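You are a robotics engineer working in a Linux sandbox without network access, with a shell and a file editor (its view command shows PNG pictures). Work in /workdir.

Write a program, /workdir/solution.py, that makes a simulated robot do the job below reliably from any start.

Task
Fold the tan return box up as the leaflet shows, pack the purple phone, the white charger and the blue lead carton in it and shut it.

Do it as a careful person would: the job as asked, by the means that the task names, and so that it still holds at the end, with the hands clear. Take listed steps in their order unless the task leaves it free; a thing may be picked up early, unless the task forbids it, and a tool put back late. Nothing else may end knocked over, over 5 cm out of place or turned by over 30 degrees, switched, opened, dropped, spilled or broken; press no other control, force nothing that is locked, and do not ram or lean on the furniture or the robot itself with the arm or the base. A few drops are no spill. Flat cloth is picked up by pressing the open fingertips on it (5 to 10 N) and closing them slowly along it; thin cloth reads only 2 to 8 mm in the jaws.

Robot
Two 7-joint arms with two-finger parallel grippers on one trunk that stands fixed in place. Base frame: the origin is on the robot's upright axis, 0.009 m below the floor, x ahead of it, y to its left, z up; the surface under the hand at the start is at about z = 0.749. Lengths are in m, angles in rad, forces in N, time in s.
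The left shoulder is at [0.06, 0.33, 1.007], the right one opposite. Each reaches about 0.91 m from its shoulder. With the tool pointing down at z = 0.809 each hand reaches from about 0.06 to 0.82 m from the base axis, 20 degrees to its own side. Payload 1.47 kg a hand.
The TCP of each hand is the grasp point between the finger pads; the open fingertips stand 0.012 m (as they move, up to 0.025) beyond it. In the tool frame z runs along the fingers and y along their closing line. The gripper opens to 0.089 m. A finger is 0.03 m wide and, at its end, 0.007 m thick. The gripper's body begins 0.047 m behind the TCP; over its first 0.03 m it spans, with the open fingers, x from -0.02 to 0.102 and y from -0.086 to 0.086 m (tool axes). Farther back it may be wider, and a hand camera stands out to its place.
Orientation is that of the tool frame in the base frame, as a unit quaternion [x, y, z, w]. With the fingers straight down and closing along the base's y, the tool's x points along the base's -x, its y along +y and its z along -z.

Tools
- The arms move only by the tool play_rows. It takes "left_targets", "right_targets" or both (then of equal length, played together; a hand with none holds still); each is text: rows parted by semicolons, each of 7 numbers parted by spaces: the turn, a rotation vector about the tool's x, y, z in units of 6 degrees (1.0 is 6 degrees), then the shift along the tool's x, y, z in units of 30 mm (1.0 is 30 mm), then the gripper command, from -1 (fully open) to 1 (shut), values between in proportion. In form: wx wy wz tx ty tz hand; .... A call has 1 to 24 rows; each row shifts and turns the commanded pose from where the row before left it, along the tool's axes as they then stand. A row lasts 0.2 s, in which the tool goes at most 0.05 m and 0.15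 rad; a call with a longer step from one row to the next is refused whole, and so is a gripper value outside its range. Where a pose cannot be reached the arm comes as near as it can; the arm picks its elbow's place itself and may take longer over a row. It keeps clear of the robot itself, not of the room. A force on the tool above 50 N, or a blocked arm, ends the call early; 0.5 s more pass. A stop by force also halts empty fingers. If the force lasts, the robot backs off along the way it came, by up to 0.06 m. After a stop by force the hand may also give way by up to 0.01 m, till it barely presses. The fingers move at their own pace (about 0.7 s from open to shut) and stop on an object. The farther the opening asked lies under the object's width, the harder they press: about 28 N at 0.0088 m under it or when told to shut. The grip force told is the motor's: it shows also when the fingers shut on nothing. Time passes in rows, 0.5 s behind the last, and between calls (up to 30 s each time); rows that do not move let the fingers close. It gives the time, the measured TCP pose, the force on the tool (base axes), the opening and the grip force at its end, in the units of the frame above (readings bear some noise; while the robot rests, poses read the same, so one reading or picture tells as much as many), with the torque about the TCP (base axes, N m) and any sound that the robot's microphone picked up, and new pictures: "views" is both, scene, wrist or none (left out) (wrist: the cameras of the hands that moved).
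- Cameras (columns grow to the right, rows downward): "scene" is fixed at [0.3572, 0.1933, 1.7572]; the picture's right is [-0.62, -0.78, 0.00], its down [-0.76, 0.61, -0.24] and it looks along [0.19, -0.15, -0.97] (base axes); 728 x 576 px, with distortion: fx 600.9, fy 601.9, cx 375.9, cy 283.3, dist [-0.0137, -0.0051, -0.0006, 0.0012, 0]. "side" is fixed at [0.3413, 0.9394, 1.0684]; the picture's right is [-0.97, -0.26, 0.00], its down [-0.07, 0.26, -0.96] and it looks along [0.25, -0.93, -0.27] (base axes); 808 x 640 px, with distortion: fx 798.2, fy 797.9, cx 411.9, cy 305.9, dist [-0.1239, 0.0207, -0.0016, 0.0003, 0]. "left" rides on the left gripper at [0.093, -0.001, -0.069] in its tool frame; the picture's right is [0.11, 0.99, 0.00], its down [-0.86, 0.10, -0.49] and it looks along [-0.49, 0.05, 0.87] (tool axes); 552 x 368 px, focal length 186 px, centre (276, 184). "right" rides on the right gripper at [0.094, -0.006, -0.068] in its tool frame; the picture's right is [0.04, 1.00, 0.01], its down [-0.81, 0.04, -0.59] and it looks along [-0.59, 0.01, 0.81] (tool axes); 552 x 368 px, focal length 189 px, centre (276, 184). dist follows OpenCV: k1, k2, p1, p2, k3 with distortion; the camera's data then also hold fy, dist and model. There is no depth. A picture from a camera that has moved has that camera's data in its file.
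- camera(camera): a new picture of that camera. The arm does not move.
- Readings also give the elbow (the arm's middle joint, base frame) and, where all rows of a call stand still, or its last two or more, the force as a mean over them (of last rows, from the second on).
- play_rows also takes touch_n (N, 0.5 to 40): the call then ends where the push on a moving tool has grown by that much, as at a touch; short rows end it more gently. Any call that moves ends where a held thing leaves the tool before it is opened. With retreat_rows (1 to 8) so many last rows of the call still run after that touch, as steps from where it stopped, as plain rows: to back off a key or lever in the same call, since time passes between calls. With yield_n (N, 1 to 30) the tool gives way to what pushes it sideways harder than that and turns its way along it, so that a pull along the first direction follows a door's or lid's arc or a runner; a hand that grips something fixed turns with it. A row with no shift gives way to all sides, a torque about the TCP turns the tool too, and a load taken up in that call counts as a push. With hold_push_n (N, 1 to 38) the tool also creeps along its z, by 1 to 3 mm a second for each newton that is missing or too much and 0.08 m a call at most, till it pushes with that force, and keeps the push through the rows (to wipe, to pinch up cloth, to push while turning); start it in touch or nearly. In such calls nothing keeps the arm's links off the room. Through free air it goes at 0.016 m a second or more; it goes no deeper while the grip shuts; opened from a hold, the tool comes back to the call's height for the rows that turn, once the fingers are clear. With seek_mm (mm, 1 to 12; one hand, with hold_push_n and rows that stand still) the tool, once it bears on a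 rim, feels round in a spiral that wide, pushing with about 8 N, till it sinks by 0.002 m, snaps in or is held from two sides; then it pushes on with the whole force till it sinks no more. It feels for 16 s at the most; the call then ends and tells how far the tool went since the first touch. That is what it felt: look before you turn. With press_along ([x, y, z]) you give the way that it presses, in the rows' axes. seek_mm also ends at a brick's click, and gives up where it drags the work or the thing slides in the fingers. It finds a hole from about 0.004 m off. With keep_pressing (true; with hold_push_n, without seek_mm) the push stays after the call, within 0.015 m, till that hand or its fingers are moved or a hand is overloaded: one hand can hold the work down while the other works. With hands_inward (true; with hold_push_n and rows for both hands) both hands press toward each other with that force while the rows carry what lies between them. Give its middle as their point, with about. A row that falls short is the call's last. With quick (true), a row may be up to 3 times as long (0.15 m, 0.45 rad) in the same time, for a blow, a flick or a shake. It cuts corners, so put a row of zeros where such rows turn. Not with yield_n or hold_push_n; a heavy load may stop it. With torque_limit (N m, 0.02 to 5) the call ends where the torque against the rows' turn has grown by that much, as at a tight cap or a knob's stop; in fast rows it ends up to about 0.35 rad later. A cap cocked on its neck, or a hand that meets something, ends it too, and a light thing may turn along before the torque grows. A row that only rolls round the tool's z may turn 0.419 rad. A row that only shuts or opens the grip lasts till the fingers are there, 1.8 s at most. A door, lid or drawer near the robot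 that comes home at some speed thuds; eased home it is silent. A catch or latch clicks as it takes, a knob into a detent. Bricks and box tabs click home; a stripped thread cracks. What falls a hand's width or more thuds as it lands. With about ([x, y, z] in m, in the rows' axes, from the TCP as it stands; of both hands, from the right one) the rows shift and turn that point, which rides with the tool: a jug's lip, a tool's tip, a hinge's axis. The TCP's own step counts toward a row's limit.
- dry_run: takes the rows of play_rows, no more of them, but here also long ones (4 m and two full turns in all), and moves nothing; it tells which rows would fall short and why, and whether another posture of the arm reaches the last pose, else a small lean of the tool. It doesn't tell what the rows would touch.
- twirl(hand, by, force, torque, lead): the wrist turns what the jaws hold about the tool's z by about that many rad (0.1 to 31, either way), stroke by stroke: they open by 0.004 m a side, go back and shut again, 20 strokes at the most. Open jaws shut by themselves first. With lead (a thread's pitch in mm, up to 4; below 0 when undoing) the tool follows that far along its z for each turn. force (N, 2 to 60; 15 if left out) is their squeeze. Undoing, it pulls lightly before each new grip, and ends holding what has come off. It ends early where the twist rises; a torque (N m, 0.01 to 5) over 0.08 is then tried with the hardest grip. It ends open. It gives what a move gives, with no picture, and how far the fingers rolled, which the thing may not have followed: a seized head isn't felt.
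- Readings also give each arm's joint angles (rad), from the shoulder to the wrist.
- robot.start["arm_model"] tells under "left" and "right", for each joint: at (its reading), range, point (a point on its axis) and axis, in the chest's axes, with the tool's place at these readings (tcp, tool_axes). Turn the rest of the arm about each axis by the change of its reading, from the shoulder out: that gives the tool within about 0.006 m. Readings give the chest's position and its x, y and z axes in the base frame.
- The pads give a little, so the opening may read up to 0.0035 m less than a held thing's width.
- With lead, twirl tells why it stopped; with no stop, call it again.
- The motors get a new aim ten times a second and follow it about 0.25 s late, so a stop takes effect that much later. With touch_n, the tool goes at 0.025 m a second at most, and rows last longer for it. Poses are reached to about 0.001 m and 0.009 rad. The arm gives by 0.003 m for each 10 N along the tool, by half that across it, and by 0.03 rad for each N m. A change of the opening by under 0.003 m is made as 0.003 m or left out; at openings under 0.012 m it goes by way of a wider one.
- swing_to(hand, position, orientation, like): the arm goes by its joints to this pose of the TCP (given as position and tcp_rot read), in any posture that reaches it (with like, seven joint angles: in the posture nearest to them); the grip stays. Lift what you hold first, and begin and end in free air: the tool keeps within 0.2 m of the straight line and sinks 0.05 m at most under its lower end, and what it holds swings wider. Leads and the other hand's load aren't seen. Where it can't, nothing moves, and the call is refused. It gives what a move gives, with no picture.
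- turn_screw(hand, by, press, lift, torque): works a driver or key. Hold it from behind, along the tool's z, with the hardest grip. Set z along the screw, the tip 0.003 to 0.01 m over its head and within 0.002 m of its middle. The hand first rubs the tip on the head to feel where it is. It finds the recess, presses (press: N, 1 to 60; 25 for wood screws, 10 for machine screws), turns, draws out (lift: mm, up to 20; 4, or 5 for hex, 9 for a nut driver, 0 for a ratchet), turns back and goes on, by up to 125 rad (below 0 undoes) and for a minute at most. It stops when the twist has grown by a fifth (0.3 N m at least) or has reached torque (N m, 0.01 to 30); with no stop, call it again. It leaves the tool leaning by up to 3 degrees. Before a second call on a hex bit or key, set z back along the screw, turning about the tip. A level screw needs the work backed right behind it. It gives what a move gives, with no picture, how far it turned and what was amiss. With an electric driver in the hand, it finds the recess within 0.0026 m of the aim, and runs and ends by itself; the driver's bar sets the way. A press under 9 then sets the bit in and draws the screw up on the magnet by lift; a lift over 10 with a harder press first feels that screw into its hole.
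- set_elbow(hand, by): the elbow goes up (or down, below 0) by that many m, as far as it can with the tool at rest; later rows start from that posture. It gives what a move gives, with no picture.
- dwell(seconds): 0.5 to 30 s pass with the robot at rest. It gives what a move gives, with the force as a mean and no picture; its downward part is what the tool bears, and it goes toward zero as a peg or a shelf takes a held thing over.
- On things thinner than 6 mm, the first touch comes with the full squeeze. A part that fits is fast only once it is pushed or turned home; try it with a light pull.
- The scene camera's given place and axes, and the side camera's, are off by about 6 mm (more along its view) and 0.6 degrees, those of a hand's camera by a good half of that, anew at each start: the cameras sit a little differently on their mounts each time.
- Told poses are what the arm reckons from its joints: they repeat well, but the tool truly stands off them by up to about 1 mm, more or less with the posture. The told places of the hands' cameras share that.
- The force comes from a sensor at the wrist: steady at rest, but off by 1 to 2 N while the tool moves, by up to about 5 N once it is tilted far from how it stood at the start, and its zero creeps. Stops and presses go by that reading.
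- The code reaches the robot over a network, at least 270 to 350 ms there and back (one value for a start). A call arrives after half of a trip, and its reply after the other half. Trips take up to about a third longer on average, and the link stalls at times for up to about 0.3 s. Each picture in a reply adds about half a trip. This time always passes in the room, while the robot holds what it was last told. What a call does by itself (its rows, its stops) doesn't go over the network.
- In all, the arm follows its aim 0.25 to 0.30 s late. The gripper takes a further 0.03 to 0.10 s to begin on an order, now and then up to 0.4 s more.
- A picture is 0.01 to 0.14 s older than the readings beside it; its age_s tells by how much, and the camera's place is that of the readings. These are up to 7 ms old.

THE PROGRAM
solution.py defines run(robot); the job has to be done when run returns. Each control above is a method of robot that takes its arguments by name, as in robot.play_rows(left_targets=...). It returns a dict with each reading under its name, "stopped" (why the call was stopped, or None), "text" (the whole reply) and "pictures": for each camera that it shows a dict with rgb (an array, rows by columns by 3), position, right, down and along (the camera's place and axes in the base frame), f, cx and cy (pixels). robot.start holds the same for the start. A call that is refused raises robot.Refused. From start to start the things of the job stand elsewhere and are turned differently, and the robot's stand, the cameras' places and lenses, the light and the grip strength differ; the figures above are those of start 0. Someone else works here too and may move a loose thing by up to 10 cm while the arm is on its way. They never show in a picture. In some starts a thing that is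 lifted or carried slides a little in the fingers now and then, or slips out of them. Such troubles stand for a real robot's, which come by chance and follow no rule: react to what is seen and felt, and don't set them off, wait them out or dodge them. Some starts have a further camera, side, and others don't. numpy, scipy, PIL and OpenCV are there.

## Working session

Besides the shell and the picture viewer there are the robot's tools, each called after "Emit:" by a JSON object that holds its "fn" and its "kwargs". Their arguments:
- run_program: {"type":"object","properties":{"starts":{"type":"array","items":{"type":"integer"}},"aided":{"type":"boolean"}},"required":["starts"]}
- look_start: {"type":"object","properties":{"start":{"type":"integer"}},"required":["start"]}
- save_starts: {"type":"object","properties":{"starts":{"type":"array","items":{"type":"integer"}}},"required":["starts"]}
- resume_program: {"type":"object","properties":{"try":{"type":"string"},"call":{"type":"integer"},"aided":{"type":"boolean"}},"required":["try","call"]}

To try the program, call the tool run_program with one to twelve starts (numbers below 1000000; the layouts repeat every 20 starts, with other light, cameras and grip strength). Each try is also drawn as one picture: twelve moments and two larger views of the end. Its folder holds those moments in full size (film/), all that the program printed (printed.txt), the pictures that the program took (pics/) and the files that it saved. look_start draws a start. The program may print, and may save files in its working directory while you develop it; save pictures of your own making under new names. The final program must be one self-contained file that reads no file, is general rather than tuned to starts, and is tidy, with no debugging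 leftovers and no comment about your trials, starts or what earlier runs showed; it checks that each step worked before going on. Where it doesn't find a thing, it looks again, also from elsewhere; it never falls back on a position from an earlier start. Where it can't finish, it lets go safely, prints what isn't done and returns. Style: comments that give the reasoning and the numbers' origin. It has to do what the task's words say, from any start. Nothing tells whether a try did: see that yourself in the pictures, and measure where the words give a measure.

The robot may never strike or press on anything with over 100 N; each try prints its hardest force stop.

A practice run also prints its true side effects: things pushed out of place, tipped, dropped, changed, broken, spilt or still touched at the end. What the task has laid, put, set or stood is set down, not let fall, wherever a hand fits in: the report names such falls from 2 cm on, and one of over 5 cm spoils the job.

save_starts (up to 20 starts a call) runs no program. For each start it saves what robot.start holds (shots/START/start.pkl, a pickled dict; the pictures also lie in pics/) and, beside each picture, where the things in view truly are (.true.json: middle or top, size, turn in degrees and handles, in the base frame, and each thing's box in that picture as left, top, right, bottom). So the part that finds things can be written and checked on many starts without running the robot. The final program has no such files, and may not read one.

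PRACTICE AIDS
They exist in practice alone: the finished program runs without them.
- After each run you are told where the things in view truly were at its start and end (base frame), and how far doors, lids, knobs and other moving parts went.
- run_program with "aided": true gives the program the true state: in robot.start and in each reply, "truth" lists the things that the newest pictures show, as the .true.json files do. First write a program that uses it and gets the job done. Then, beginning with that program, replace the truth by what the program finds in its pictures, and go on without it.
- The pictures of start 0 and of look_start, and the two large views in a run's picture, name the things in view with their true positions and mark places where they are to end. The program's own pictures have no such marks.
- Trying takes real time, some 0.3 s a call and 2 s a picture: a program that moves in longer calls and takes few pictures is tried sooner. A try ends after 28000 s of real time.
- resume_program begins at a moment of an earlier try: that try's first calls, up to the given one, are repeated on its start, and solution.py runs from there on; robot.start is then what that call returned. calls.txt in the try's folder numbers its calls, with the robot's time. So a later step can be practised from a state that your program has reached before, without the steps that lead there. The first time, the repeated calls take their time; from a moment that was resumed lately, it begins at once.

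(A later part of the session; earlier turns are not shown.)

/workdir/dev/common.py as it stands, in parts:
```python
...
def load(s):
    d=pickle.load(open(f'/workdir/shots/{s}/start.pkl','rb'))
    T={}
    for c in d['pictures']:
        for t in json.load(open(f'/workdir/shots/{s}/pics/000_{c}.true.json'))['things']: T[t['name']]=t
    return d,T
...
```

```bash
cd /workdir && cat src/6_pack.py
```

```text
# ---------------------------------------------------------------- packing and shutting

# Heights of a carried thing's underside.  It goes low, so that a slip is a short fall,
# and higher only across the 41 mm walls, in case it has slid in the fingers.
CARRY_HEIGHT, CROSSING_HEIGHT = 46, 60

# Where and how the fingertips take a thing, its width between them and their gap before they
# close; the hand's axes once it lies along the box, and the fingertips' place from its underside.
Grasp = namedtuple('Grasp', 'thing point axes width gap packing shift')


def spot_for(thing):
    """The phone lies along the front wall, the charger and the carton side by side along the back
    wall, with room for the fingers.  What stands on edge is set down before its spot."""
    length, width, _ = thing.scale * vec(*SIZES[thing.name])
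    spot = {'phone': vec(0, width / 2 - 52, 0), 'charger': vec(46, 52 - width / 2, 0),
            'carton': vec(length / 2 - 74, 61 - width / 2, 0)}[thing.name]
    return spot - (thing.up != 2) * (thing.height + thing.width) / 2 * Y


def poke(v, z, force=0, lean=3, step=5):
    """The waypoint for shut fingers whose edge works on the box from the front."""
    return Way((0, v, z), tool(-90, lean, -90), 0, (-HALF_FINGER, 0, 0), step, force * Y)


class Packer(Folder):
    """Packs the folded box, shuts it, and sees the whole job through."""

    def __init__(self, robot):
        super().__init__(robot)
        self.last_seen, self.picks = {}, dict.fromkeys(SIZES, 0)
        self.bumps = []
        self.carried = None

    def grounds(self):
        """The table, less the 15 by which its edge may be misjudged; the board; the room in the box."""
        frame, edge = self.arms.frame, self.edge
        level = frame.origin * Z
        return [Prism(rectangle(2000, 3000)[:, :2], 1, edge.axes, edge.to_base(1015 * X) * (1, 1, 0) + level - Z),
                Prism(self.board[:, :2], BOARD_HEIGHT, np.eye(3), level),
                Prism(rectangle(188, 146)[:, :2], 40, frame.axes, frame.origin)]

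    def fixtures(self):
        """The table, the board and the box."""
        return [*self.grounds()[:2], *box_prisms(self.arms.frame, self.angles).values()]

    def grounded(self, thing):
        """Pictures tell heights only to some mm, so what nearly lies flat on the ground is put there."""
        drop = min(prism.depth(thing.middle + 9 * Z, -Z) for prism in self.fixtures()) - 9 - thing.height / 2
        if abs(drop) > 6 or thing.axes[2, 2] < cos(5):
            return thing
        return Thing(thing.name, thing.up, thing.middle - drop * Z, turn(azimuth(thing.axes[:, 0]) * Z), thing.scale)

    def find(self, name):
        """Look for a thing where it was last, over the board, on the way to the box, in the box
        and round the board's corners.  Gives the thing and the others that are seen with it."""
        frame = self.arms.frame
        self.board[:, 2] = frame.origin[2] + BOARD_HEIGHT
        middle = self.board.mean(0)
        spots = [*np.linspace(middle, frame.origin, 3), *(middle + .7 * (self.board - middle))]
        if name in self.last_seen:
            spots.insert(0, self.last_seen[name])
        centred = False
        while spots:
            spot, views = spots.pop(0), []
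            for camera in (80, -10, -100):
                self.hover(RIGHT, *frame.from_base(spot)[:2], camera, OPEN, 125)
                views.append(self.view(RIGHT))
            x, y, _ = self.edge.from_base(spot)
            points = self.edge.to_base(plane(np.arange(max(x - 200, 0), x + 200, 4), np.arange(y - 220, y + 220, 4)))
            points[..., 2] = frame.origin[2] + 18
            things = {key: thing for key in SIZES if (thing := find_thing(views, key, self.grounds(), points))}
            self.last_seen = {key: thing.middle for key, thing in things.items()} | self.last_seen
            if name in things:
                self.last_seen[name] = things[name].middle
                if centred or norm((things[name].middle - spot)[:2]) < 65:
                    return self.grounded(things.pop(name)), things.values()
                centred = True
                spots.insert(0, things[name].middle)
        raise Trouble(f"the {name} wasn't found")

    def plan_grasp(self, thing, others):
        """Of the grasps that the hand can reach and that fit between the things round
        about, the one that is squarest, most central and deepest."""
        arms, frame = self.arms, self.arms.frame
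        obstacles = self.fixtures() + [other.prism() for other in others] + self.bumps
        self.bumps = []
        lying, spot = frame.axes.T @ thing.axes, spot_for(thing)
        top = frame.from_base(thing.middle) + thing.height / 2 * lying[:, 2]
        wanted = np.clip(thing.height - 5, 12, 15)
        # Far off, the wrist has to lean.  A pitch keeps the pads flat on the thing, so it costs less than a roll.
        options = vec(*itertools.product((0, 90), (0, 180), range(-16, 17, 4), (0, 4, 8, 14, 22, 32), (1, -1),
                                         (0, .15, -.15, .3, -.3), (0, 12)))
        costs, best = abs(options) @ (.4, 0, 2.5, 1, 0, 80, 1), (np.inf, None)
        for k in np.argsort(costs):
            if costs[k] > best[0]:
                break
            quarter, flip, roll, pitch, pitch_sign, off_centre, tighter = options[k]
            length, width = thing.size[:2][::-1 if quarter else 1]
            square, pitched, gap = lying @ tool(quarter + flip), turn(pitch_sign * pitch * Y), width + 20 - tighter
            axes = square @ turn(roll * X) @ pitched
            camera, lean = arms.split(RIGHT, axes)
            if gap > 86 or abs(camera - 5) > 130 or norm(lean) > 40:
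                continue
            entry = top + off_centre * length * square[:, 0]
            eyes = frame.to_base(entry + (underside(width, gap) - 80 * Z) @ axes.T)
            free = min(prism.depth(eyes, frame.axes @ axes[:, 2]).min() for prism in obstacles) - 80
            slant = width / 2 * sin(abs(roll))
            depth = min(wanted + slant, free + 1)
            cost = costs[k] + .02 * abs(camera) + 4 * (wanted + slant - depth)
            if depth - slant > 4 and cost < best[0]:
                packing = tool(-quarter) @ pitched
                shift = thing.height * Z + off_centre * length * heading(-quarter) + depth * packing[:, 2]
                ways = Way(entry + depth * axes[:, 2], axes, width), Way(spot + shift, packing, width)
                if all(arms.slack(RIGHT, way) > 10 for way in ways):
                    best = cost, Grasp(thing, ways[0].point, axes, width, gap, packing, shift)
        if not best[1]:
            raise Trouble(f"the fingers can't get at the {thing.name}")
        return best[1]

    def holds(self, width):
        return abs(self.arms.gap(RIGHT) - width) < max(4, .15 * width) and self.arms.grip_force(RIGHT) > 3

    def pick(self, grasp):
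        arms, thing = self.arms, grasp.thing

        def astride(back, step=30, gap=grasp.gap):
            return Way(grasp.point - back * grasp.axes[:, 2], grasp.axes, grasp.width, step=step,
                       squeeze=grasp.width - gap)

        arms.move(RIGHT, astride(75, gap=OPEN))
        arms.settle(RIGHT)
        view = self.view(RIGHT)
        extents = patch_extents(view, thing_mask(view, thing.name, self.grounds()), thing)
        if extents is None or np.median(abs(thing.misfit(view, extents))) > 5:
            raise Trouble(f"the {thing.name} isn't where it was")
        arms.move(RIGHT, *[astride(60)] * 3)
        if arms.move(RIGHT, astride(0, 5), touch_n=5) and norm(arms.tip(RIGHT) - grasp.point) > 7:
            tips = [arms.frame.to_base(arms.tip(RIGHT, side * (grasp.gap + PAD) / 2 * Y)) for side in (1, -1)]
            self.bumps = [Prism(rectangle(24, 24)[:, :2], 50, np.eye(3), tip - 50 * Z) for tip in tips]
            raise Trouble(f'a finger met something beside the {thing.name}')
        # The carton is soft and gets about 10 N; the others get the full grip.
        arms.set_grip(RIGHT, grasp.width - 2 if thing.name == 'carton' else max(grasp.width - 11, 0))
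        for _ in range(2):
            if arms.grip_force(RIGHT) < 6:
                arms.set_grip(RIGHT, arms.opening[RIGHT] - 3.1)
        if not self.holds(grasp.width):
            raise Trouble(f'the fingers missed the {thing.name}')
        short = (grasp.point - arms.tip(RIGHT)) @ grasp.axes[:, 2]
        self.carried = grasp._replace(width=arms.gap(RIGHT), shift=grasp.shift - short * grasp.packing[:, 2])
        lift = max(CARRY_HEIGHT - arms.frame.from_base(thing.corners())[:, 2].min(), 10)
        arms.move(RIGHT, arms.here(RIGHT, lift * (Z - grasp.axes[:, 2] * (1, 1, 0)), step=15), carrying=True)

    def carrying(self, point, step):
        """The waypoint that has the middle of the carried thing's underside at a point."""
        grasp = self.carried
        return Way(point + grasp.shift, grasp.packing, grasp.width, step=step,
                   squeeze=grasp.width - self.arms.opening[RIGHT])

    def check_hold(self):
        if not self.holds(self.carried.width):
            raise Trouble(f'the {self.carried.thing.name} slipped out')

    def lower(self, spot):
        """Carry the thing over a spot, lower it till it bears, and give the height of its underside."""
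        arms = self.arms
        arms.move(RIGHT, self.carrying(spot + CROSSING_HEIGHT * Z, 30), self.carrying(spot + CARRY_HEIGHT * Z, 15),
                  carrying=True)
        self.look()
        self.check_hold()
        arms.move(RIGHT, *[self.carrying(spot + z * Z, step) for z, step in ((CARRY_HEIGHT, 5), (8, 5), (-4, 2))],
                  touch_n=3.5, carrying=True)
        self.check_hold()
        return arms.tip(RIGHT)[2] - self.carried.shift[2]

    def lay_over(self, thing, spot):
        """Lay a thing that stands on edge flat: the front finger tips it, and its upper
        edge rides down on the pad of the other."""
        foot = spot + (0, thing.width / 2, CARD)

        def pad(angle, depth, play):
            gap = thing.width + play
            return Way(foot + thing.height * vec(0, cos(angle), sin(angle)) - depth * Z,
                       tool(0, min(90 - angle, 6), 90), gap, (0, -gap / 2, 0), 5)

        self.arms.move(RIGHT, *[pad(*stage) for stage in ((90, 14, 8), (80, 13, 10), (68, 12, 12), (55, 11, 14),
                                                          (42, 10, 16), (30, 8, 18), (20, 7, 20), (12, 5, 22))])
        self.arms.move(RIGHT, self.arms.here(RIGHT, 9 * Y, step=3))

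    def put(self):
        arms, grasp = self.arms, self.carried
        spot = spot_for(grasp.thing)
        start = (arms.tip(RIGHT) - grasp.shift) * (1, 1, 0)
        if norm(start) > 200:
            arms.move(RIGHT, self.carrying(start * 190 / norm(start) + CARRY_HEIGHT * Z, 30), carrying=True)
        arms.move(RIGHT, arms.here(RIGHT, (CROSSING_HEIGHT + grasp.shift[2] - arms.tip(RIGHT)[2]) * Z), carrying=True)
        self.check_hold()
        if self.lower(spot) > 20 and self.lower(spot := spot * .8) > 20:
            raise Trouble(f"the {grasp.thing.name} doesn't go down into the box")
        self.carried, self.last_seen[grasp.thing.name] = None, arms.frame.origin
        arms.set_grip(RIGHT, grasp.width + 7)
        if grasp.thing.up != 2:
            self.lay_over(grasp.thing, spot)
        arms.move(RIGHT, arms.here(RIGHT, 50 * Z, step=15))

    def lies_well(self, thing):
        """Flat, under the lid's height, and clear of where the wings and the flap go in.
        A thing that isn't at its own spot is moved there, unless that has failed twice."""
        corners = self.arms.frame.from_base(thing.corners())
        at_spot = (abs(corners - spot_for(thing)) - thing.size / 2)[:, :2].max() < 18
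        front = -70 if thing.height < 11 else -63       # the flap ends 10 over the bottom
        return (((corners > (-89, front, -9)) & (corners < (89, 75, 38))).all()
                and (at_spot or self.picks[thing.name] > 2))

    def pack(self, name):
        self.let_go()
        self.arms.move(LEFT, Way((0, 330, 200), tool(0), OPEN))
        for _ in range(4):
            if not self.carried:
                thing, others = self.find(name)
                if norm(thing.middle - self.arms.frame.origin) < 170:
                    self.look()
                if self.lies_well(thing):
                    return
                self.picks[name] += 1
                self.pick(self.plan_grasp(thing, others))
            self.put()
        raise Trouble(f"the {name} doesn't lie well in the box")

    def shut(self):
        """The left hand brings the lid over and backs the box; the right hand tucks the flap in."""
        arms, gap = self.arms, 80

        def push_lid(wall, slope, out, lean, up_finger=0, off=(0, 0, 0), step=15):
            return Way(lid_point(wall, slope, out) + off, tool(0, lean, 90), gap, (0, gap / 2 + PAD, -up_finger), step)

        def straddle(slope, back=0, force=0, gap=gap, step=5):
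            """One fingertip on the lid, the other halfway up behind the back wall."""
            behind = vec(0, 75.5 + back, 20)
            point = min((lid_point(90, slope, out) for out in np.arange(40, 100, .2)),
                        key=lambda p: abs(norm(p - behind) - gap))
            return Way(point, tool(0, np.degrees(np.arcsin((point[2] - 20) / gap)), 90), gap, (0, gap / 2, 0), step,
                       -force * Z)

        self.hold(RIGHT, -72.5, lean=30, z=41, camera=-90, force=18)
        arms.move(LEFT, Way((0, 330, 190), tool(0), gap), push_lid(25, 25, 138, 20, 7, (0, 20, 110), 40),
                  push_lid(25, 25, 138, 35, 7, (0, 20, 0), 30), push_lid(25, 25, 138, 35, 7))
        arms.move(LEFT, push_lid(40, 40, 138, 35, 7), push_lid(55, 55, 138, 35, 7), push_lid(70, 74, 125, 35),
                  push_lid(88, 98, 115, 35))
        arms.move(LEFT, push_lid(90, 115, 100, 30), push_lid(90, 130, 88, 25), push_lid(90, 142, 81, 22))
        self.holding = None
        arms.move(RIGHT, *[arms.here(RIGHT, up * Z, step=6, relaxed=True) for up in (0, 10)],
                  poke(-110, 58, lean=30, step=30))
        arms.move(LEFT, push_lid(90, 152, 76, 28), straddle(162, back=3))
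        # The free box creeps forward under the lid's push; set it back against the finger behind it.
        arms.move(RIGHT, poke(-95, 30, lean=25, step=20), poke(-72.5, 30, 3, 25))
        arms.frame = arms.frame.moved(v=3)
        arms.move(RIGHT, poke(-100, 32, lean=25, step=20), poke(-100, 60, step=20), poke(-85, 60), poke(-76.4, 50.6, 4))
        arms.move(RIGHT, poke(-67.5, 45.8, 4), poke(-62, 44.4, 4))
        for slope, v in ((168, -62.5), (172, -64), (175, -65)):
            arms.move_both({LEFT: [straddle(slope, force=8, step=2)], RIGHT: [poke(v, 43, 3)]})
        arms.move(RIGHT, poke(-75, 44), poke(-100, 50, step=15), poke(-100, 70, step=20), poke(-45, 70, step=30))
        arms.move(RIGHT, poke(-45, 50), poke(-45, 41, step=2), poke(-45, 39, step=2))
        arms.move(LEFT, straddle(170, back=8, gap=88))
        arms.move(LEFT, arms.here(LEFT, (0, 20, 80)), self.aside(LEFT))
        arms.wait(5)
        self.angles.update({'back wall': 88, 'lid': 92, 'flap': 90})
        self.check_shut()
        self.leave_edge()

    def check_shut(self):
        """Left to itself, the lid has to stay level with the front wall's top, which is 41 high."""
        arms = self.arms
        arms.move(RIGHT, poke(-45, 80, step=15))
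        arms.wait(5)
        touched = arms.move(RIGHT, poke(-45, 36, step=3), touch_n=2.5)
        height = arms.tip(RIGHT, -HALF_FINGER * X)[2]
        arms.move(RIGHT, poke(-45, 60), poke(-130, 120, step=30))
        if not touched or height > 46:
            raise Trouble("the lid doesn't stay shut")

    def leave_edge(self):
        """Where reach has kept the box at the table's edge, push it in till its middle is 135 from
        there.  The fingers' back meets its near side 102 from the middle."""
        arms = self.arms
        for _ in range(3):
            self.look()
            short = 135 - self.edge.from_base(arms.frame.origin)[0]
            if short < 10:
                return
            stages = (-122, 80, 30), (-122, 30, 15), (short - 102, 30, 4), (short - 115, 30, 8), (short - 115, 80, 20)
            arms.move(RIGHT, *[Way((u, -5, z), tool(-90), step=step) for u, z, step in stages])
            arms.frame = arms.frame.moved(short)
            self.check_shut()
        raise Trouble("the box stays at the table's edge")

    # ------------------------------------------------------------ the whole job

    def withdraw(self):
        """Let go of the card and lift both hands clear; a carried thing stays in the hand."""
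        arms, self.holding = self.arms, None
        if self.carried and not self.holds(self.carried.width):
            self.last_seen[self.carried.thing.name], self.carried = arms.pose(RIGHT)[0], None
        hands = [LEFT] if self.carried else HANDS
        arms.move_both({hand: [arms.here(hand, opening=arms.gap(hand) + 10 * (1 < arms.gap(hand) < 75),
                                         step=6, relaxed=True)] * 3 for hand in hands})
        arms.move_both({hand: [arms.here(hand, max(130 - arms.tip(hand)[2], 0) * (Z - .15 * X), step=20)]
                        for hand in hands})
        if self.carried:
            above = (arms.tip(RIGHT) - self.carried.shift) * (1, 1, 0)
            arms.move(RIGHT, *[self.carrying(point + CROSSING_HEIGHT * Z, 20) for point in (above, -130 * Y)],
                      carrying=True)
        if self.place:
            for hand in hands:
                # Rows can't undo an elbow that has gone past straight, which is at 0.18 rad.
                if arms.reading[hand + '_joint angles'][3] < .25:
                    arms.swing(hand, self.aside(hand))
            arms.move_both({hand: [self.aside(hand)] for hand in hands})

    def give_up(self):
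        """Set a carried thing down where it is, and get the hands clear."""
        arms, grasp, self.carried = self.arms, self.carried, None
        with suppress(Trouble):
            if grasp:
                height = arms.tip(RIGHT)[2] - grasp.shift[2]
                arms.move(RIGHT, arms.here(RIGHT, -height * Z, step=4), touch_n=3.5)
        with suppress(Trouble):
            self.withdraw()

    def recover(self):
        """Get the hands clear, find the box again, and bring it back if it has left its place."""
        arms = self.arms
        self.withdraw()
        if self.place:
            self.relocate()
            if norm(arms.frame.to_base(rectangle(188, 400)) - self.place.to_base(rectangle(188, 400))).max() > 40:
                if self.angles.get('back wall', 0) < 5:
                    self.slide()

    def attempt(self, words, step):
        for attempt in range(5):
            try:
                if attempt:
                    self.recover()
                step()
                return True
            except Trouble as trouble:
                print(f'Trying to {words}: {trouble}.')
        return False

    def work(self):
        steps = {'find the box': self.survey, 'slide the box within reach': self.slide,
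                 'measure the table and the cameras': self.calibrate,
                 **{f'fold the {side} side up': partial(self.fold_side, side) for side in SIDES},
                 **{f'fold the {end} ears in': partial(self.fold_ears, end) for end in ('back', 'front')},
                 'right the sides': self.right_sides, 'fold and lock the front': self.fold_front,
                 'bring the box nearer': self.bring_nearer, 'raise the back wall': self.raise_back,
                 **{f"fold the lid's {side} wing": partial(self.fold_wing, side) for side in SIDES},
                 "fold the lid's flap": self.fold_flap,
                 **{f'pack the {name}': partial(self.pack, name) for name in SIZES}, 'shut the box': self.shut}
        for index, (words, step) in enumerate(steps.items()):
            if not self.attempt(words, step):
                self.give_up()
                print('Not done:', '; '.join(list(steps)[index:]) + '.')
                return
        print('The box is folded, packed and shut.')


def run(robot):
    Packer(robot).work()
```

```bash
cd /workdir && sed -n '295,352p' runs/094_start322/calls.txt | tr '\n' ';'; echo; cat dev/probe.py; echo; cat src/9_dev.py; cat src/e1.py; cat mk
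```

```text
295 663.8 s play_rows;296 667.4 s play_rows;297 670.3 s dwell;298 672.2 s play_rows;299 674.6 s dwell;300 676.1 s play_rows;301 678.2 s play_rows;302 680.0 s play_rows;303 680.4 s camera;304 680.9 s camera;305 684.5 s play_rows;306 687.5 s play_rows;307 690.7 s play_rows;308 691.1 s camera;309 694.6 s play_rows;310 695.1 s camera;311 698.7 s play_rows;312 699.1 s camera;313 709.8 s play_rows;314 712.1 s play_rows;315 713.2 s play_rows;316 716.5 s play_rows;317 716.9 s camera;318 717.5 s camera;319 719.9 s play_rows;320 723.9 s play_rows;321 725.5 s play_rows;322 726.7 s play_rows;323 729.6 s play_rows;324 730.0 s camera;325 730.6 s camera;326 733.6 s play_rows;327 736.7 s play_rows;328 738.4 s camera;329 741.9 s play_rows;330 742.3 s camera;331 745.9 s play_rows;332 746.4 s camera;333 755.9 s play_rows;334 758.2 s play_rows;335 759.5 s play_rows;336 761.4 s play_rows;337 761.9 s camera;338 762.5 s camera;339 765.0 s play_rows;340 768.9 s play_rows;341 771.3 s play_rows;342 772.5 s play_rows;343 775.0 s play_rows;344 775.4 s camera;345 776.0 s camera;346 778.4 s play_rows;347 781.5 s play_rows;348 783.0 s play_rows;349 784.1 s play_rows;350 786.9 s play_rows;
import numpy as np
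def run(robot):
    o=robot.start
    for h in ('left','right'):
        print(h, np.round(np.array(o[h+'_position'])*1000,1), o[h+'_wrist_force'], o[h+'_wrist_torque'], o[h+'_finger_gap'], o[h+'_gripper_force'])
    T={}
    for c in ('scene','left','right'):
        for t in robot.camera(camera=c).get('truth',[]): T[t['name']]=t
    print([(n[15:],t.get('now')) for n,t in T.items() if 'now' in t and ('front' in n or 'wall' in n or 'side' in n)], T.get('tan return box',{}).get('centre'))

# ======================================================== dev
import pickle, sys, time, io
np.set_printoptions(precision=1,suppress=True,linewidth=200)
class Spy:
    def __init__(s,robot):
        s.r=robot; s.Refused=robot.Refused; s.T={}; s.k=0; s.n=BASE; s.pics=[]; s.f=open('trace.txt','w'); s.start=dict(robot.start); s.take(robot.start); s.job=None
    def take(s,o):
        s.k+=1
        for t in o.get('truth',[]) or []: s.T[t['name'].replace('tan return box ','').replace('tan return ','').replace('lid wing','wing').replace('lid flap','flap')]=dict(t,k=s.k)
    def where(s):
        f=sys._getframe(); o=[]
        while f:
            if f.f_code.co_name not in('where','call','play','move','move_both','run','w','line','<lambda>','set_grip','view','<listcomp>','attempt','logged','work') and f.f_code.co_filename==Spy.where.__code__.co_filename: o.append(f.f_code.co_name)
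            f=f.f_back
        return '<'.join(o[:3])
    def __getattr__(s,name):
        def w(**kw):
            o=getattr(s.r,name)(**kw); s.n+=1; s.take(o); j=s.job
            if j is None: return o
            if name=='camera':
                c=kw['camera']; p=dict(o['pictures'][c]); p['rgb']=cv2.imencode('.png',p['rgb'])[1]; a=j.arms
                pickle.dump(dict(n=s.n,cam=c,pic=p,T=dict(s.T),k=s.k,where=s.where(),frame=(*a.frame.origin,a.frame.yaw),angles=dict(j.angles),doubts=j.doubts,mounts=j.mounts,cast=j.casts[c],poses={h:(*a.pose(h),a.gap(h)) for h in HANDS},board=j.board),open('views.pkl','ab'))
            else: j.arms.reading=o; s.line(name,o,kw)
            return o
        return w
    def line(s,name,o,kw):
        a=s.job.arms; ab=lambda n:''.join(w[0] for w in n.split()).upper() if n!='lid' else 'LID'; f=lambda v:','.join('%.1f'%x for x in v)
        extra=[l for l in o['text'].split('\n') if not re.match(r'(time_s|left_|right_|chest|(left|right) joints allow|stops so far)',l)]
        b=s.T.get('box')
        print(f'[{s.n}] {o["time_s"]:.0f}s {s.where()}',*[f'{h[0].upper() if h+"_targets" in kw else h[0]}:{f(a.tip(h))} F{f(a.force(h))} g{a.gap(h):.1f}/{a.grip_force(h):.0f}' for h in HANDS],'|',
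          ' '.join(f'{ab(n)}={t["now"]:.0f}' for n,t in sorted(s.T.items()) if 'now' in t and t['k']==s.k and abs(t['now']-s.__dict__.setdefault('last',{}).get(n,0))>1.5),'| box '+f(a.frame.from_base(vec(*b['centre'])*1000)[:2])+' %.0f'%(b['yaw']-a.frame.yaw) if b and b['k']==s.k else '',*[e[:150] for e in extra],file=s.f,flush=True)
        for n,t in s.T.items():
            if 'now' in t and t['k']==s.k and abs(t['now']-s.last.get(n,0))>1.5: s.last[n]=t['now']
        pickle.dump((s.n,{k:v for k,v in o.items() if k not in('pictures','text')}),open('log.pkl','ab'))
def true_frame(T,z,k=None):
    b=T['box']; P=[(0,0)]; Q=[b['centre'][:2]]
    for n,q in (('back wall',(0,74.1)),('front wall',(0,-74.1)),('left side',(-94,0)),('right side',(94,0)),('lid',(0,112.1)),('flap',(0,249.9))):
        if n in T and T[n]['k']>=b['k']-1 and abs(T[n]['pivot'][2]-b['centre'][2])<.002: P.append(q); Q.append(T[n]['pivot'][:2])
    P=np.array(P)@[1,1j]; Q=np.array(Q)@[1000,1000j]; y=b['yaw']
    if len(P)>1: y+=np.clip(wrap(np.degrees(np.angle(((Q-Q.mean())*np.conj(P-P.mean())).sum()))-y),-.5,.5)
    c=Q.mean()-P.mean()*np.exp(1j*np.radians(y)); return Frame(c.real,c.imag,z,y)
class Pk(pickle.Pickler):
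    def persistent_id(s,o): return o.__name__ if o is Frame or o is Thing or o is Way or o is Grasp or o is Prism else None
class Un(pickle.Unpickler):
    def persistent_load(s,n): return globals()[n]
def pack_state(j):
    b=io.BytesIO(); Pk(b).dump(({k:v for k,v in j.__dict__.items() if k not in('robot','arms')},{k:v for k,v in j.arms.__dict__.items() if k not in('robot','reading')})); return b.getvalue()
def dev_job(robot,cls):
    spy=Spy(robot)
    if STATE:
        d,a=Un(io.BytesIO(STATE)).load(); spy.start=dict(spy.dwell(seconds=.5),pictures={},arm_model=None); j=cls(spy)
        j.__dict__.update(d); j.arms.__dict__.update(a)
    else: j=cls(spy)
    if STATE and j.edge is None: j.edge=j.place.moved(-110)
    spy.job=j; return spy,j
def mark(spy,j,name):
    pickle.dump((name,spy.n,pack_state(j)),open('states.pkl','ab')); print('=====',name,file=spy.f)
AB=lambda n:''.join(w[0] for w in n.split()).upper() if n!='lid' else 'LID'
class Watched(Packer):
    def look(s,*a,**k):
        try: super().look(*a,**k)
        finally:
            T=s.robot.T; f=s.arms.frame; t=true_frame(T,f.origin[2]) if 'box' in T else f
            print('   look',*(['err',t.from_base(f.origin)[:2],'%.2f'%(f.yaw-t.yaw)] if 'box' in T else [f.origin,'%.1f'%f.yaw]),*['%s=%.0f(%s)'%(AB(n),s.angles.get(n,0),T.get(n,{}).get('now','')) for c in s.doubts for n in c[0]],file=s.robot.f,flush=True)
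    def find(s,name):
        t,o=super().find(name); T=[x for n,x in s.robot.T.items() if name in n]
        print('   found',name,s.arms.frame.from_base(t.middle),'yaw %.0f tilt %.0f'%(azimuth(t.axes[:,0])-s.arms.frame.yaw,np.degrees(np.arccos(min(1,t.axes[2,2])))),t.size,*[f"err{t.middle-1000*vec(*x['centre'])} {sorted(round(1000*q) for q in x['size'])}" for x in T],file=s.robot.f,flush=True); return t,o
    def plan_grasp(s,*a):
        t0=time.process_time(); g=super().plan_grasp(*a); c,l=s.arms.split(RIGHT,g.axes)
        print('   grasp',g.point,'cam %.0f'%c,l[:2],'w %.1f gap %.1f'%(g.width,g.gap),g.shift,'%.1fs'%(time.process_time()-t0),file=s.robot.f,flush=True); return g
    def attempt(s,words,step):
        global FROM
        if FROM and FROM not in words: return True
        FROM=None; mark(s.robot,s,words)
        if UPTO and UPTO in words: raise SystemExit
        def logged():
            try: step()
            except Trouble as t:
                print('!!!!! TROUBLE',t,file=s.robot.f,flush=True); print('  at call',s.robot.n); raise
        return super().attempt(words,logged)
UPTO=None
def run(robot):
    spy,j=dev_job(robot,Watched)
    try: j.work()
    except SystemExit: pass
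    print('time',j.arms.reading['time_s'],'calls',spy.n)
_att=Packer.attempt
def att(self,words,step):
    for k in range(4):
        try:
            if k: self.recover()
            step(); return True
        except Trouble as t: print(f'Trying to {words}: {t}.')
    return False
Packer.attempt=att
#!/usr/bin/env python3
"mk [driver|final] [run stage]"
import sys,glob,pickle
a=sys.argv; src=''.join(open(f).read() for f in sorted(glob.glob('/workdir/src/[1-8]_*.py')))
if a[1]!='final':
    st,base,frm=None,0,None
    if len(a)>2:
        d=glob.glob('/workdir/runs/%03d_start%s/'%(int(a[2].split('.')[0]),(a[2].split('.')+['*'])[1]))[0]; f=open(d+'states.pkl','rb'); frm=a[3]
        while st is None:
            name,n,s=pickle.load(f)
            if frm in name: st,base=s,n
        print('resume',d.split('/')[-2],'call',base)
    src+=f'\nSTATE={st!r}\nBASE={base}\nFROM={(a[4] if len(a)>4 else frm)!r}\n'+open('/workdir/src/9_dev.py').read()+open(f'/workdir/src/{a[1]}.py').read()
open('/workdir/solution.py','w').write(src); compile(src,'solution.py','exec')
```

```bash
cd /workdir && sed -n '284,370p' src/5_fold.py; ls runs/094_start322/pics | tail -30 | tr '\n' ' '
```

```text
            lag = (arms.aim[hand][0] - arms.pose(hand)[0]) @ arms.frame.axes
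            arms.move(hand, arms.here(hand, np.clip(force / felt - 1, -.3, max(25 / norm(lag) - 1, 0)) * lag))

    def let_go(self):
        if self.holding:
            arms, (hand, _), self.holding = self.arms, self.holding, None
            arms.move(hand, *[arms.here(hand, up * Z, step=step, relaxed=True)
                              for up, step in ((0, 6), (6, 6), (85, 40))])

    # ------------------------------------------------------------ single creases

    def pinch(self, crease, camera):
        """Start a panel that lies flat on the table.

        One fingertip presses the card down inside the crease, the other stands on
        the table and closes on the cut edge.  Rocking the hand on the first lifts
        that edge by friction.  It goes in stages, so that the crease has time to
        yield, and leaves the panel up by some 12 degrees.  A press much over 18 N
        would spread the fingers.
        """
        arms, out = self.arms, crease.outward
        side = np.sign(tool(camera)[:, 1] @ out)

        def way(angle, gap, off, press=0, squeeze=0, up=0, step=40):
            z = crease.width * sin(angle)
            edge = crease.point(angle) * (1, 1, 0) + (z + up) * Z + off * out
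            axes = tool(camera, np.degrees(np.arcsin((CARD - z) / (gap + 5))) + .3 * (z == 0), crease.out)
            y = -gap / 2 - 5 if squeeze else 0
            return Way(edge + side * (y - gap / 2) * axes[:, 1], axes, gap, (0, side * y, 0), step,
                       -press * Z - squeeze / 2 * out, squeeze)

        arms.move(LEFT, way(0, 84, 4, up=60), way(0, 84, 4, up=6, step=30), way(0, 84, 4, step=3),
                  way(0, 84, 4, 10, step=3))
        arms.set_grip(LEFT, 68)
        gap = arms.gap(LEFT)
        off, inner, squeeze = 4 - (84 - gap) / 2, crease.point(0, gap) + CARD * Z, 6.3
        for angle in (0, 0, 15, 20, 25, 29, 33):
            arms.move(LEFT, way(angle, norm(crease.point(angle) - inner), off, 18, squeeze))
            # The pad slips off the edge when it pushes on it with 10 N or less.  That push is the
            # grip force, less the 0.3 of the press that spreads the fingers, plus half the wrist's.
            if arms.grip_force(LEFT) + arms.force(LEFT) @ (out / 2 - .3 * Z) < 12:
                squeeze = min(squeeze + 3.1, 12.5)
        arms.move(LEFT, way(12, 80, 4), way(0, 84, 5, up=10))

    def bend(self, crease, camera, to):
        """Bend a flat panel to `to`: pinch it up, then take its edge round with a finger's pad."""
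        arms = self.arms
        side = np.sign(tool(camera)[:, 1] @ crease.outward)

        def pad(point, lean, step=10, push=(0, 0, 0)):
            return Way(point, tool(camera, lean, crease.out), 44, (0, 22 * side, 0), step, push)

        def bearing(angle, lean=0, inward=0, onward=0):
            """Up to the right angle the pad bears on the panel's edge, then its tip on the face."""
            point = crease.point(angle, 8 if angle > 90 else LOST_WAY * inward / 10)
            below = min(8, crease.width * sin(angle) - 1) * (angle <= 90)
            return pad(point + below * tool(camera, lean, crease.out)[:, 2], lean,
                       push=onward * crease.onward(angle) - inward * crease.along(angle))

        self.hover(LEFT, *crease.point(0, 36)[:2], camera, 80)
        self.look()
        self.pinch(crease, camera)
        arms.move(LEFT, pad(crease.point(0, -5) + 8 * Z, 8), pad(crease.point(0, -5) + Z, 8, 4))
        # While the panel is low, only friction lifts its edge, so the pad also pushes toward the crease.
        stages = ((10, 8, 7, 0), (17, 8, 7, 3), (26, 10, 6, 4.5), (38, 10, 3, 4.5), (50, 8, 0, 4.5), (62, 6, 0, 4.5),
                  (80, 3, 0, 4.5), (95, 0, 0, 5), (108, 0, 0, 5), (120, 0, 0, 5))
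        arms.move(LEFT, *[bearing(*stage) for stage in stages if stage[0] <= to])
        arms.wait(1)
        loaded = arms.force(LEFT)
        back = [bearing(angle) for angle in np.linspace(to - 10, .45 * to, 6)]
        arms.move(LEFT, *back, *[pad(back[-1].point + 3 * crease.outward + up * Z, 0, 20) for up in (0, 50)])
        if norm(loaded - arms.force(LEFT)) < 1.5:
            raise Trouble(f"the {crease.name} didn't come up")
        self.angles[crease.name] = .52 * to

    def overbend(self, hand, crease, camera, start, stages):
        """Push a raised panel on with shut fingers through (angle, force) stages, let
        the crease take its set, and ease it back to upright."""
        arms = self.arms
        axes = arms.leaning(hand, camera, crease.point(start) + 15 * crease.outward + 20 * Z)
        corner = (0, -PAD * np.sign(axes[:, 1] @ crease.outward), 0)

        def way(angle, force=0, off=0, up=0, step=10):
            point = crease.point(angle, 6) if angle > 90 else crease.point(angle) - 6 * Z
            return Way(point + off * crease.outward + up * Z, axes, 0, corner, step, force * crease.onward(angle))

        arms.move(hand, *[way(start, off=8, up=40, step=40)] * 2, way(start, off=8, step=14), way(start), way(90, 3),
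351_right.json 351_right.png 356_right.json 356_right.png 358_right.json 358_right.png 360_right.json 360_right.png 365_left.json 365_left.png 366_right.json 366_right.png 373_left.json 373_left.png 374_right.json 374_right.png 377_right.json 377_right.png 379_right.json 379_right.png 381_right.json 381_right.png 386_left.json 386_left.png 387_right.json 387_right.png 394_left.json 394_left.png 395_right.json 395_right.png 
```

```bash
cd /workdir && cat > dev/probe2.py <<'E'
import numpy as np, pickle
def run(robot):
    o=robot.start
    print(o['text'][:1500])
    pickle.dump({k:v for k,v in o.items() if k!='pictures'},open('start.pkl','wb'))
    for c in ('scene','side','left'):
        try: robot.camera(camera=c)
        except Exception as e: print(e)
E
cp dev/probe2.py solution.py; ls -d runs/*/log.pkl | wc -l; ls -d runs/*/log.pkl | tail -50 | sed 's/runs.//;s/.log.pkl//' | tr '\n' ' '; python3 - <<'E'
import pickle,numpy as np
s=pickle.load(open('/workdir/shots/2/start.pkl','rb'))
print()
for k,v in s['arm_model']['right'].items(): print(k,np.round(v,3).tolist())
E
```

```text
133
072_start5 072_start6 073_start1 073_start12 073_start18 073_start27 073_start5 073_start9 074_start31 075_start31 076_start10 076_start14 076_start26 076_start31 076_start39 076_start8 077_start13 077_start16 077_start17 077_start20 077_start24 077_start26 077_start39 078_start20 079_start20 080_start16 080_start20 080_start26 080_start29 080_start39 082_start145 082_start148 082_start150 082_start151 082_start152 082_start153 082_start154 082_start155 082_start157 082_start158 083_start154 083_start155 083_start156 083_start159 083_start264 083_start267 085_start304 085_start307 085_start308 090_start308 
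at [-0.939, -0.599, 0.659, 2.184, 0.355, 1.458, 2.732]
range [[-3.054, 3.054], [-2.025, 2.059], [-3.054, 3.054], [-0.052, 3.159], [-3.054, 3.054], [-1.658, 3.107], [-3.054, 3.054]]
point [[0.06, -0.33, 0.0], [0.06, -0.33, 0.0], [-0.038, -0.197, 0.242], [0.008, -0.205, 0.265], [0.339, -0.32, 0.3], [0.339, -0.32, 0.3], [0.409, -0.35, 0.203]]
axis [[0.0, 0.0, 1.0], [0.807, 0.591, 0.0], [-0.333, 0.455, 0.826], [0.34, 0.875, -0.345], [0.911, -0.397, -0.11], [0.4, 0.917, 0.0], [0.003, -0.001, -1.0]]Traceback (most recent call last):
  File "<stdin>", line 4, in <module>
    return _wrapfunc(a, 'round', decimals=decimals, out=out)
    return _wrapit(obj, method, *args, **kwds)
    result = getattr(arr, method)(*args, **kwds)
numpy._core._exceptions._UFuncOutputCastingError: Cannot cast ufunc 'multiply' output from dtype('float64') to dtype('bool') with casting rule 'same_kind'
```

Emit:
{"fn": "resume_program", "kwargs": {"try": "094_start322", "call": 313}}

```text
start 322: the program ran to its end; ended at 712 s after 3 calls; force stops 1, the hardest at 50 N; side effects: none; picture: runs/095_start322/film.png
truly, at the start (base frame, m): tan return box middle [0.55, -0.043, 0.736], turned -33.0 degrees; purple phone middle [0.373, -0.238, 0.772], turned -38.0 degrees; tan return box inside top [0.551, -0.042, 0.737], turned -33.0 degrees; white charger middle [0.419, -0.286, 0.752], turned -161.0 degrees; blue lead carton middle [0.504, -0.332, 0.75], turned -46.0 degrees; red job board middle [0.446, -0.293, 0.749], turned 53.0 degrees; tan return box left side middle [0.455, 0.018, 0.736], turned to 0.0 degrees (shut 90.0, open 0.0); tan return box left front ear middle [0.404, -0.061, 0.736], turned to 0.0 degrees (shut 90.0, open 0.0); tan return box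 left back ear middle [0.506, 0.096, 0.736], turned to 0.0 degrees (shut 90.0, open 0.0); tan return box front wall middle [0.499, -0.122, 0.736], turned to -0.0 degrees (shut 90.0, open 0.0); tan return box wall top middle [0.487, -0.14, 0.736], turned to 0.0 degrees (shut 90.0, open 0.0); tan return box back wall middle [0.601, 0.035, 0.736], turned to -0.0 degrees (shut 90.0, open 0.0); tan return box inner wall middle [0.475, -0.159, 0.736], turned to 0.0 degrees (shut 90.0, open 0.0); tan return box left lid wing middle [0.564, 0.167, 0.736], turned to 0.0 degrees (shut 90.0, open 0.0); tan return box right front ear middle [0.593, -0.184, 0.736], turned to 0.0 degrees (shut 90.0, open 0.0); tan return box lid middle [0.649, 0.109, 0.736], turned to 0.0 degrees (shut 90.0, open 0.0)
truly, at the end (base frame, m): tan return box middle [0.456, 0.014, 0.736], turned -11.0 degrees; purple phone middle [0.373, -0.238, 0.772], turned -38.0 degrees; tan return box inside top [0.456, 0.016, 0.737], turned -11.0 degrees; white charger middle [0.419, -0.286, 0.752], turned -161.0 degrees; blue lead carton middle [0.504, -0.332, 0.75], turned -46.0 degrees; tan return box lid flap middle [0.494, 0.212, 0.871], turned to 54.2 degrees (shut 90.0, open 0.0); red job board middle [0.446, -0.293, 0.749], turned 53.0 degrees; tan return box wall top middle [0.443, -0.056, 0.774], turned to 86.4 degrees (shut 90.0, open 0.0); tan return box lid middle [0.485, 0.164, 0.809], turned to 0.5 degrees (shut 90.0, open 0.0); tan return box front wall middle [0.442, -0.059, 0.755], turned to 89.2 degrees (shut 90.0, open 0.0); tan return box inner wall middle [0.443, -0.052, 0.756], turned to 92.5 degrees (shut 90.0, open 0.0); tan return box left lid wing middle [0.398, 0.173, 0.821],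 turned to 98.3 degrees (shut 90.0, open 0.0); tan return box right lid wing middle [0.569, 0.14, 0.821], turned to 98.3 degrees (shut 90.0, open 0.0); tan return box right front ear middle [0.512, -0.069, 0.755], turned to 89.5 degrees (shut 90.0, open 0.0); tan return box left side middle [0.363, 0.032, 0.755], turned to 88.9 degrees (shut 90.0, open 0.0); tan return box back wall middle [0.473, 0.101, 0.749], turned to 42.5 degrees (shut 90.0, open 0.0)
truly, parts that move: tan return box left side turns from 90 (shut) to 0 (open) degrees: 0 at the start, 0 to 159 on the way, 88.9 at the end; tan return box left front ear turns from 90 (shut) to 0 (open) degrees: 0 at the start, -73.6 to 150.9 on the way, 89.5 at the end; tan return box left back ear turns from 90 (shut) to 0 (open) degrees: 0 at the start, -73.5 to 150 on the way, 85.7 at the end; tan return box front wall turns from 90 (shut) to 0 (open) degrees: -0 at the start, -0 to 90.7 on the way, 89.2 at the end; tan return box wall top turns from 90 (shut) to 0 (open) degrees: 0 at the start, 0 to 98.2 on the way, 86.4 at the end; tan return box back wall turns from 90 (shut) to 0 (open) degrees: -0 at the start, -0.1 to 90 on the way, 42.5 at the end; tan return box inner wall turns from 90 (shut) to 0 (open) degrees: 0 at the start, 0 to 108.3 on the way, 92.5 at the end; tan return box left lid wing turns from 90 (shut) to 0 (open) degrees: 0 at the start, 0 to 168.1 on the way, 98.3 at the end
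time_s: 709.8
left_position: [0.5158, 0.3394, 0.9464]
left_tcp_rot: [0.996, -0.092, -0.001, 0.002]
left_wrist_force: [0.1, -0.3, 0.5]
left_wrist_torque: [0.03, 0.03, 0.02]
left_finger_gap: 0.0889
left_gripper_force: 0.1
left_joint angles: [0.023, -0.021, -0.044, 2.126, 0.002, 1.04, -0.206]
left_elbow: [0.106, 0.3311, 1.3009]
right_position: [0.3791, -0.2439, 0.8696]
right_tcp_rot: [0.915, 0.404, -0.007, 0.007]
right_wrist_force: [0.0, 0.4, 0.4]
right_wrist_torque: [-0.06, -0.02, -0.01]
right_finger_gap: 0.0889
right_gripper_force: 0.0
right_joint angles: [-1.936, 0.515, 2.208, 2.635, -0.539, 0.92, -0.14]
right_elbow: [0.058, -0.4539, 1.2768]
right joints allow a turn about the tool's z of: [3.491, -3.316]
the right forearm leant on something, up to 74 N
chest position: [0.0002, -0.0, 1.0068]
chest axes: [[1.0, 0.0, 0.0], [0.0, 1.0, -0.0001], [0.0, 0.0001, 1.0]]
hardest press of base, trunk or arm so far: 72 N
stops so far: 2, the hardest at 50 N
stopped in row 23 (right hand): the arm was blocked (forearm on something outside); the commanded pose is now the measured one
```

```bash
cd /workdir && ./mk final; ls dev | tr '\n' ' '; ls shots | tr '\n' ' '; ls runs/095_start322/pics
```

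```text
NOTES.md a.png b.png blank.png col.py common.py comp.py e1.py e2.py e3.py ed.py geo.py jt.py lay.pkl lib0.py m.py m66.pkl p1.py p2.py p3.py prim.py probe.py probe2.py rect.py solution_run081.py solution_run084.py solution_run091.py src_run080 src_run084 src_wings_on_table t1.py t10.py t11.py t12.py t13.py t14.py t15.py t16.py t17.py t18.py t2.py t3.py t4.py t5.py t6.py t7.py t8.py t9.py top.py u1.py u2.py u3.py u4.py u5.py u6.pkl u6.py u7.py vw.py z.py 0 1 10 11 12 13 14 15 16 17 18 19 2 20 21 22 23 24 25 26 27 28 29 3 30 31 32 33 34 35 36 37 38 39 4 5 6 7 8 9 363_scene.json
363_scene.png
364_side.json
364_side.png
365_left.json
365_left.png
```

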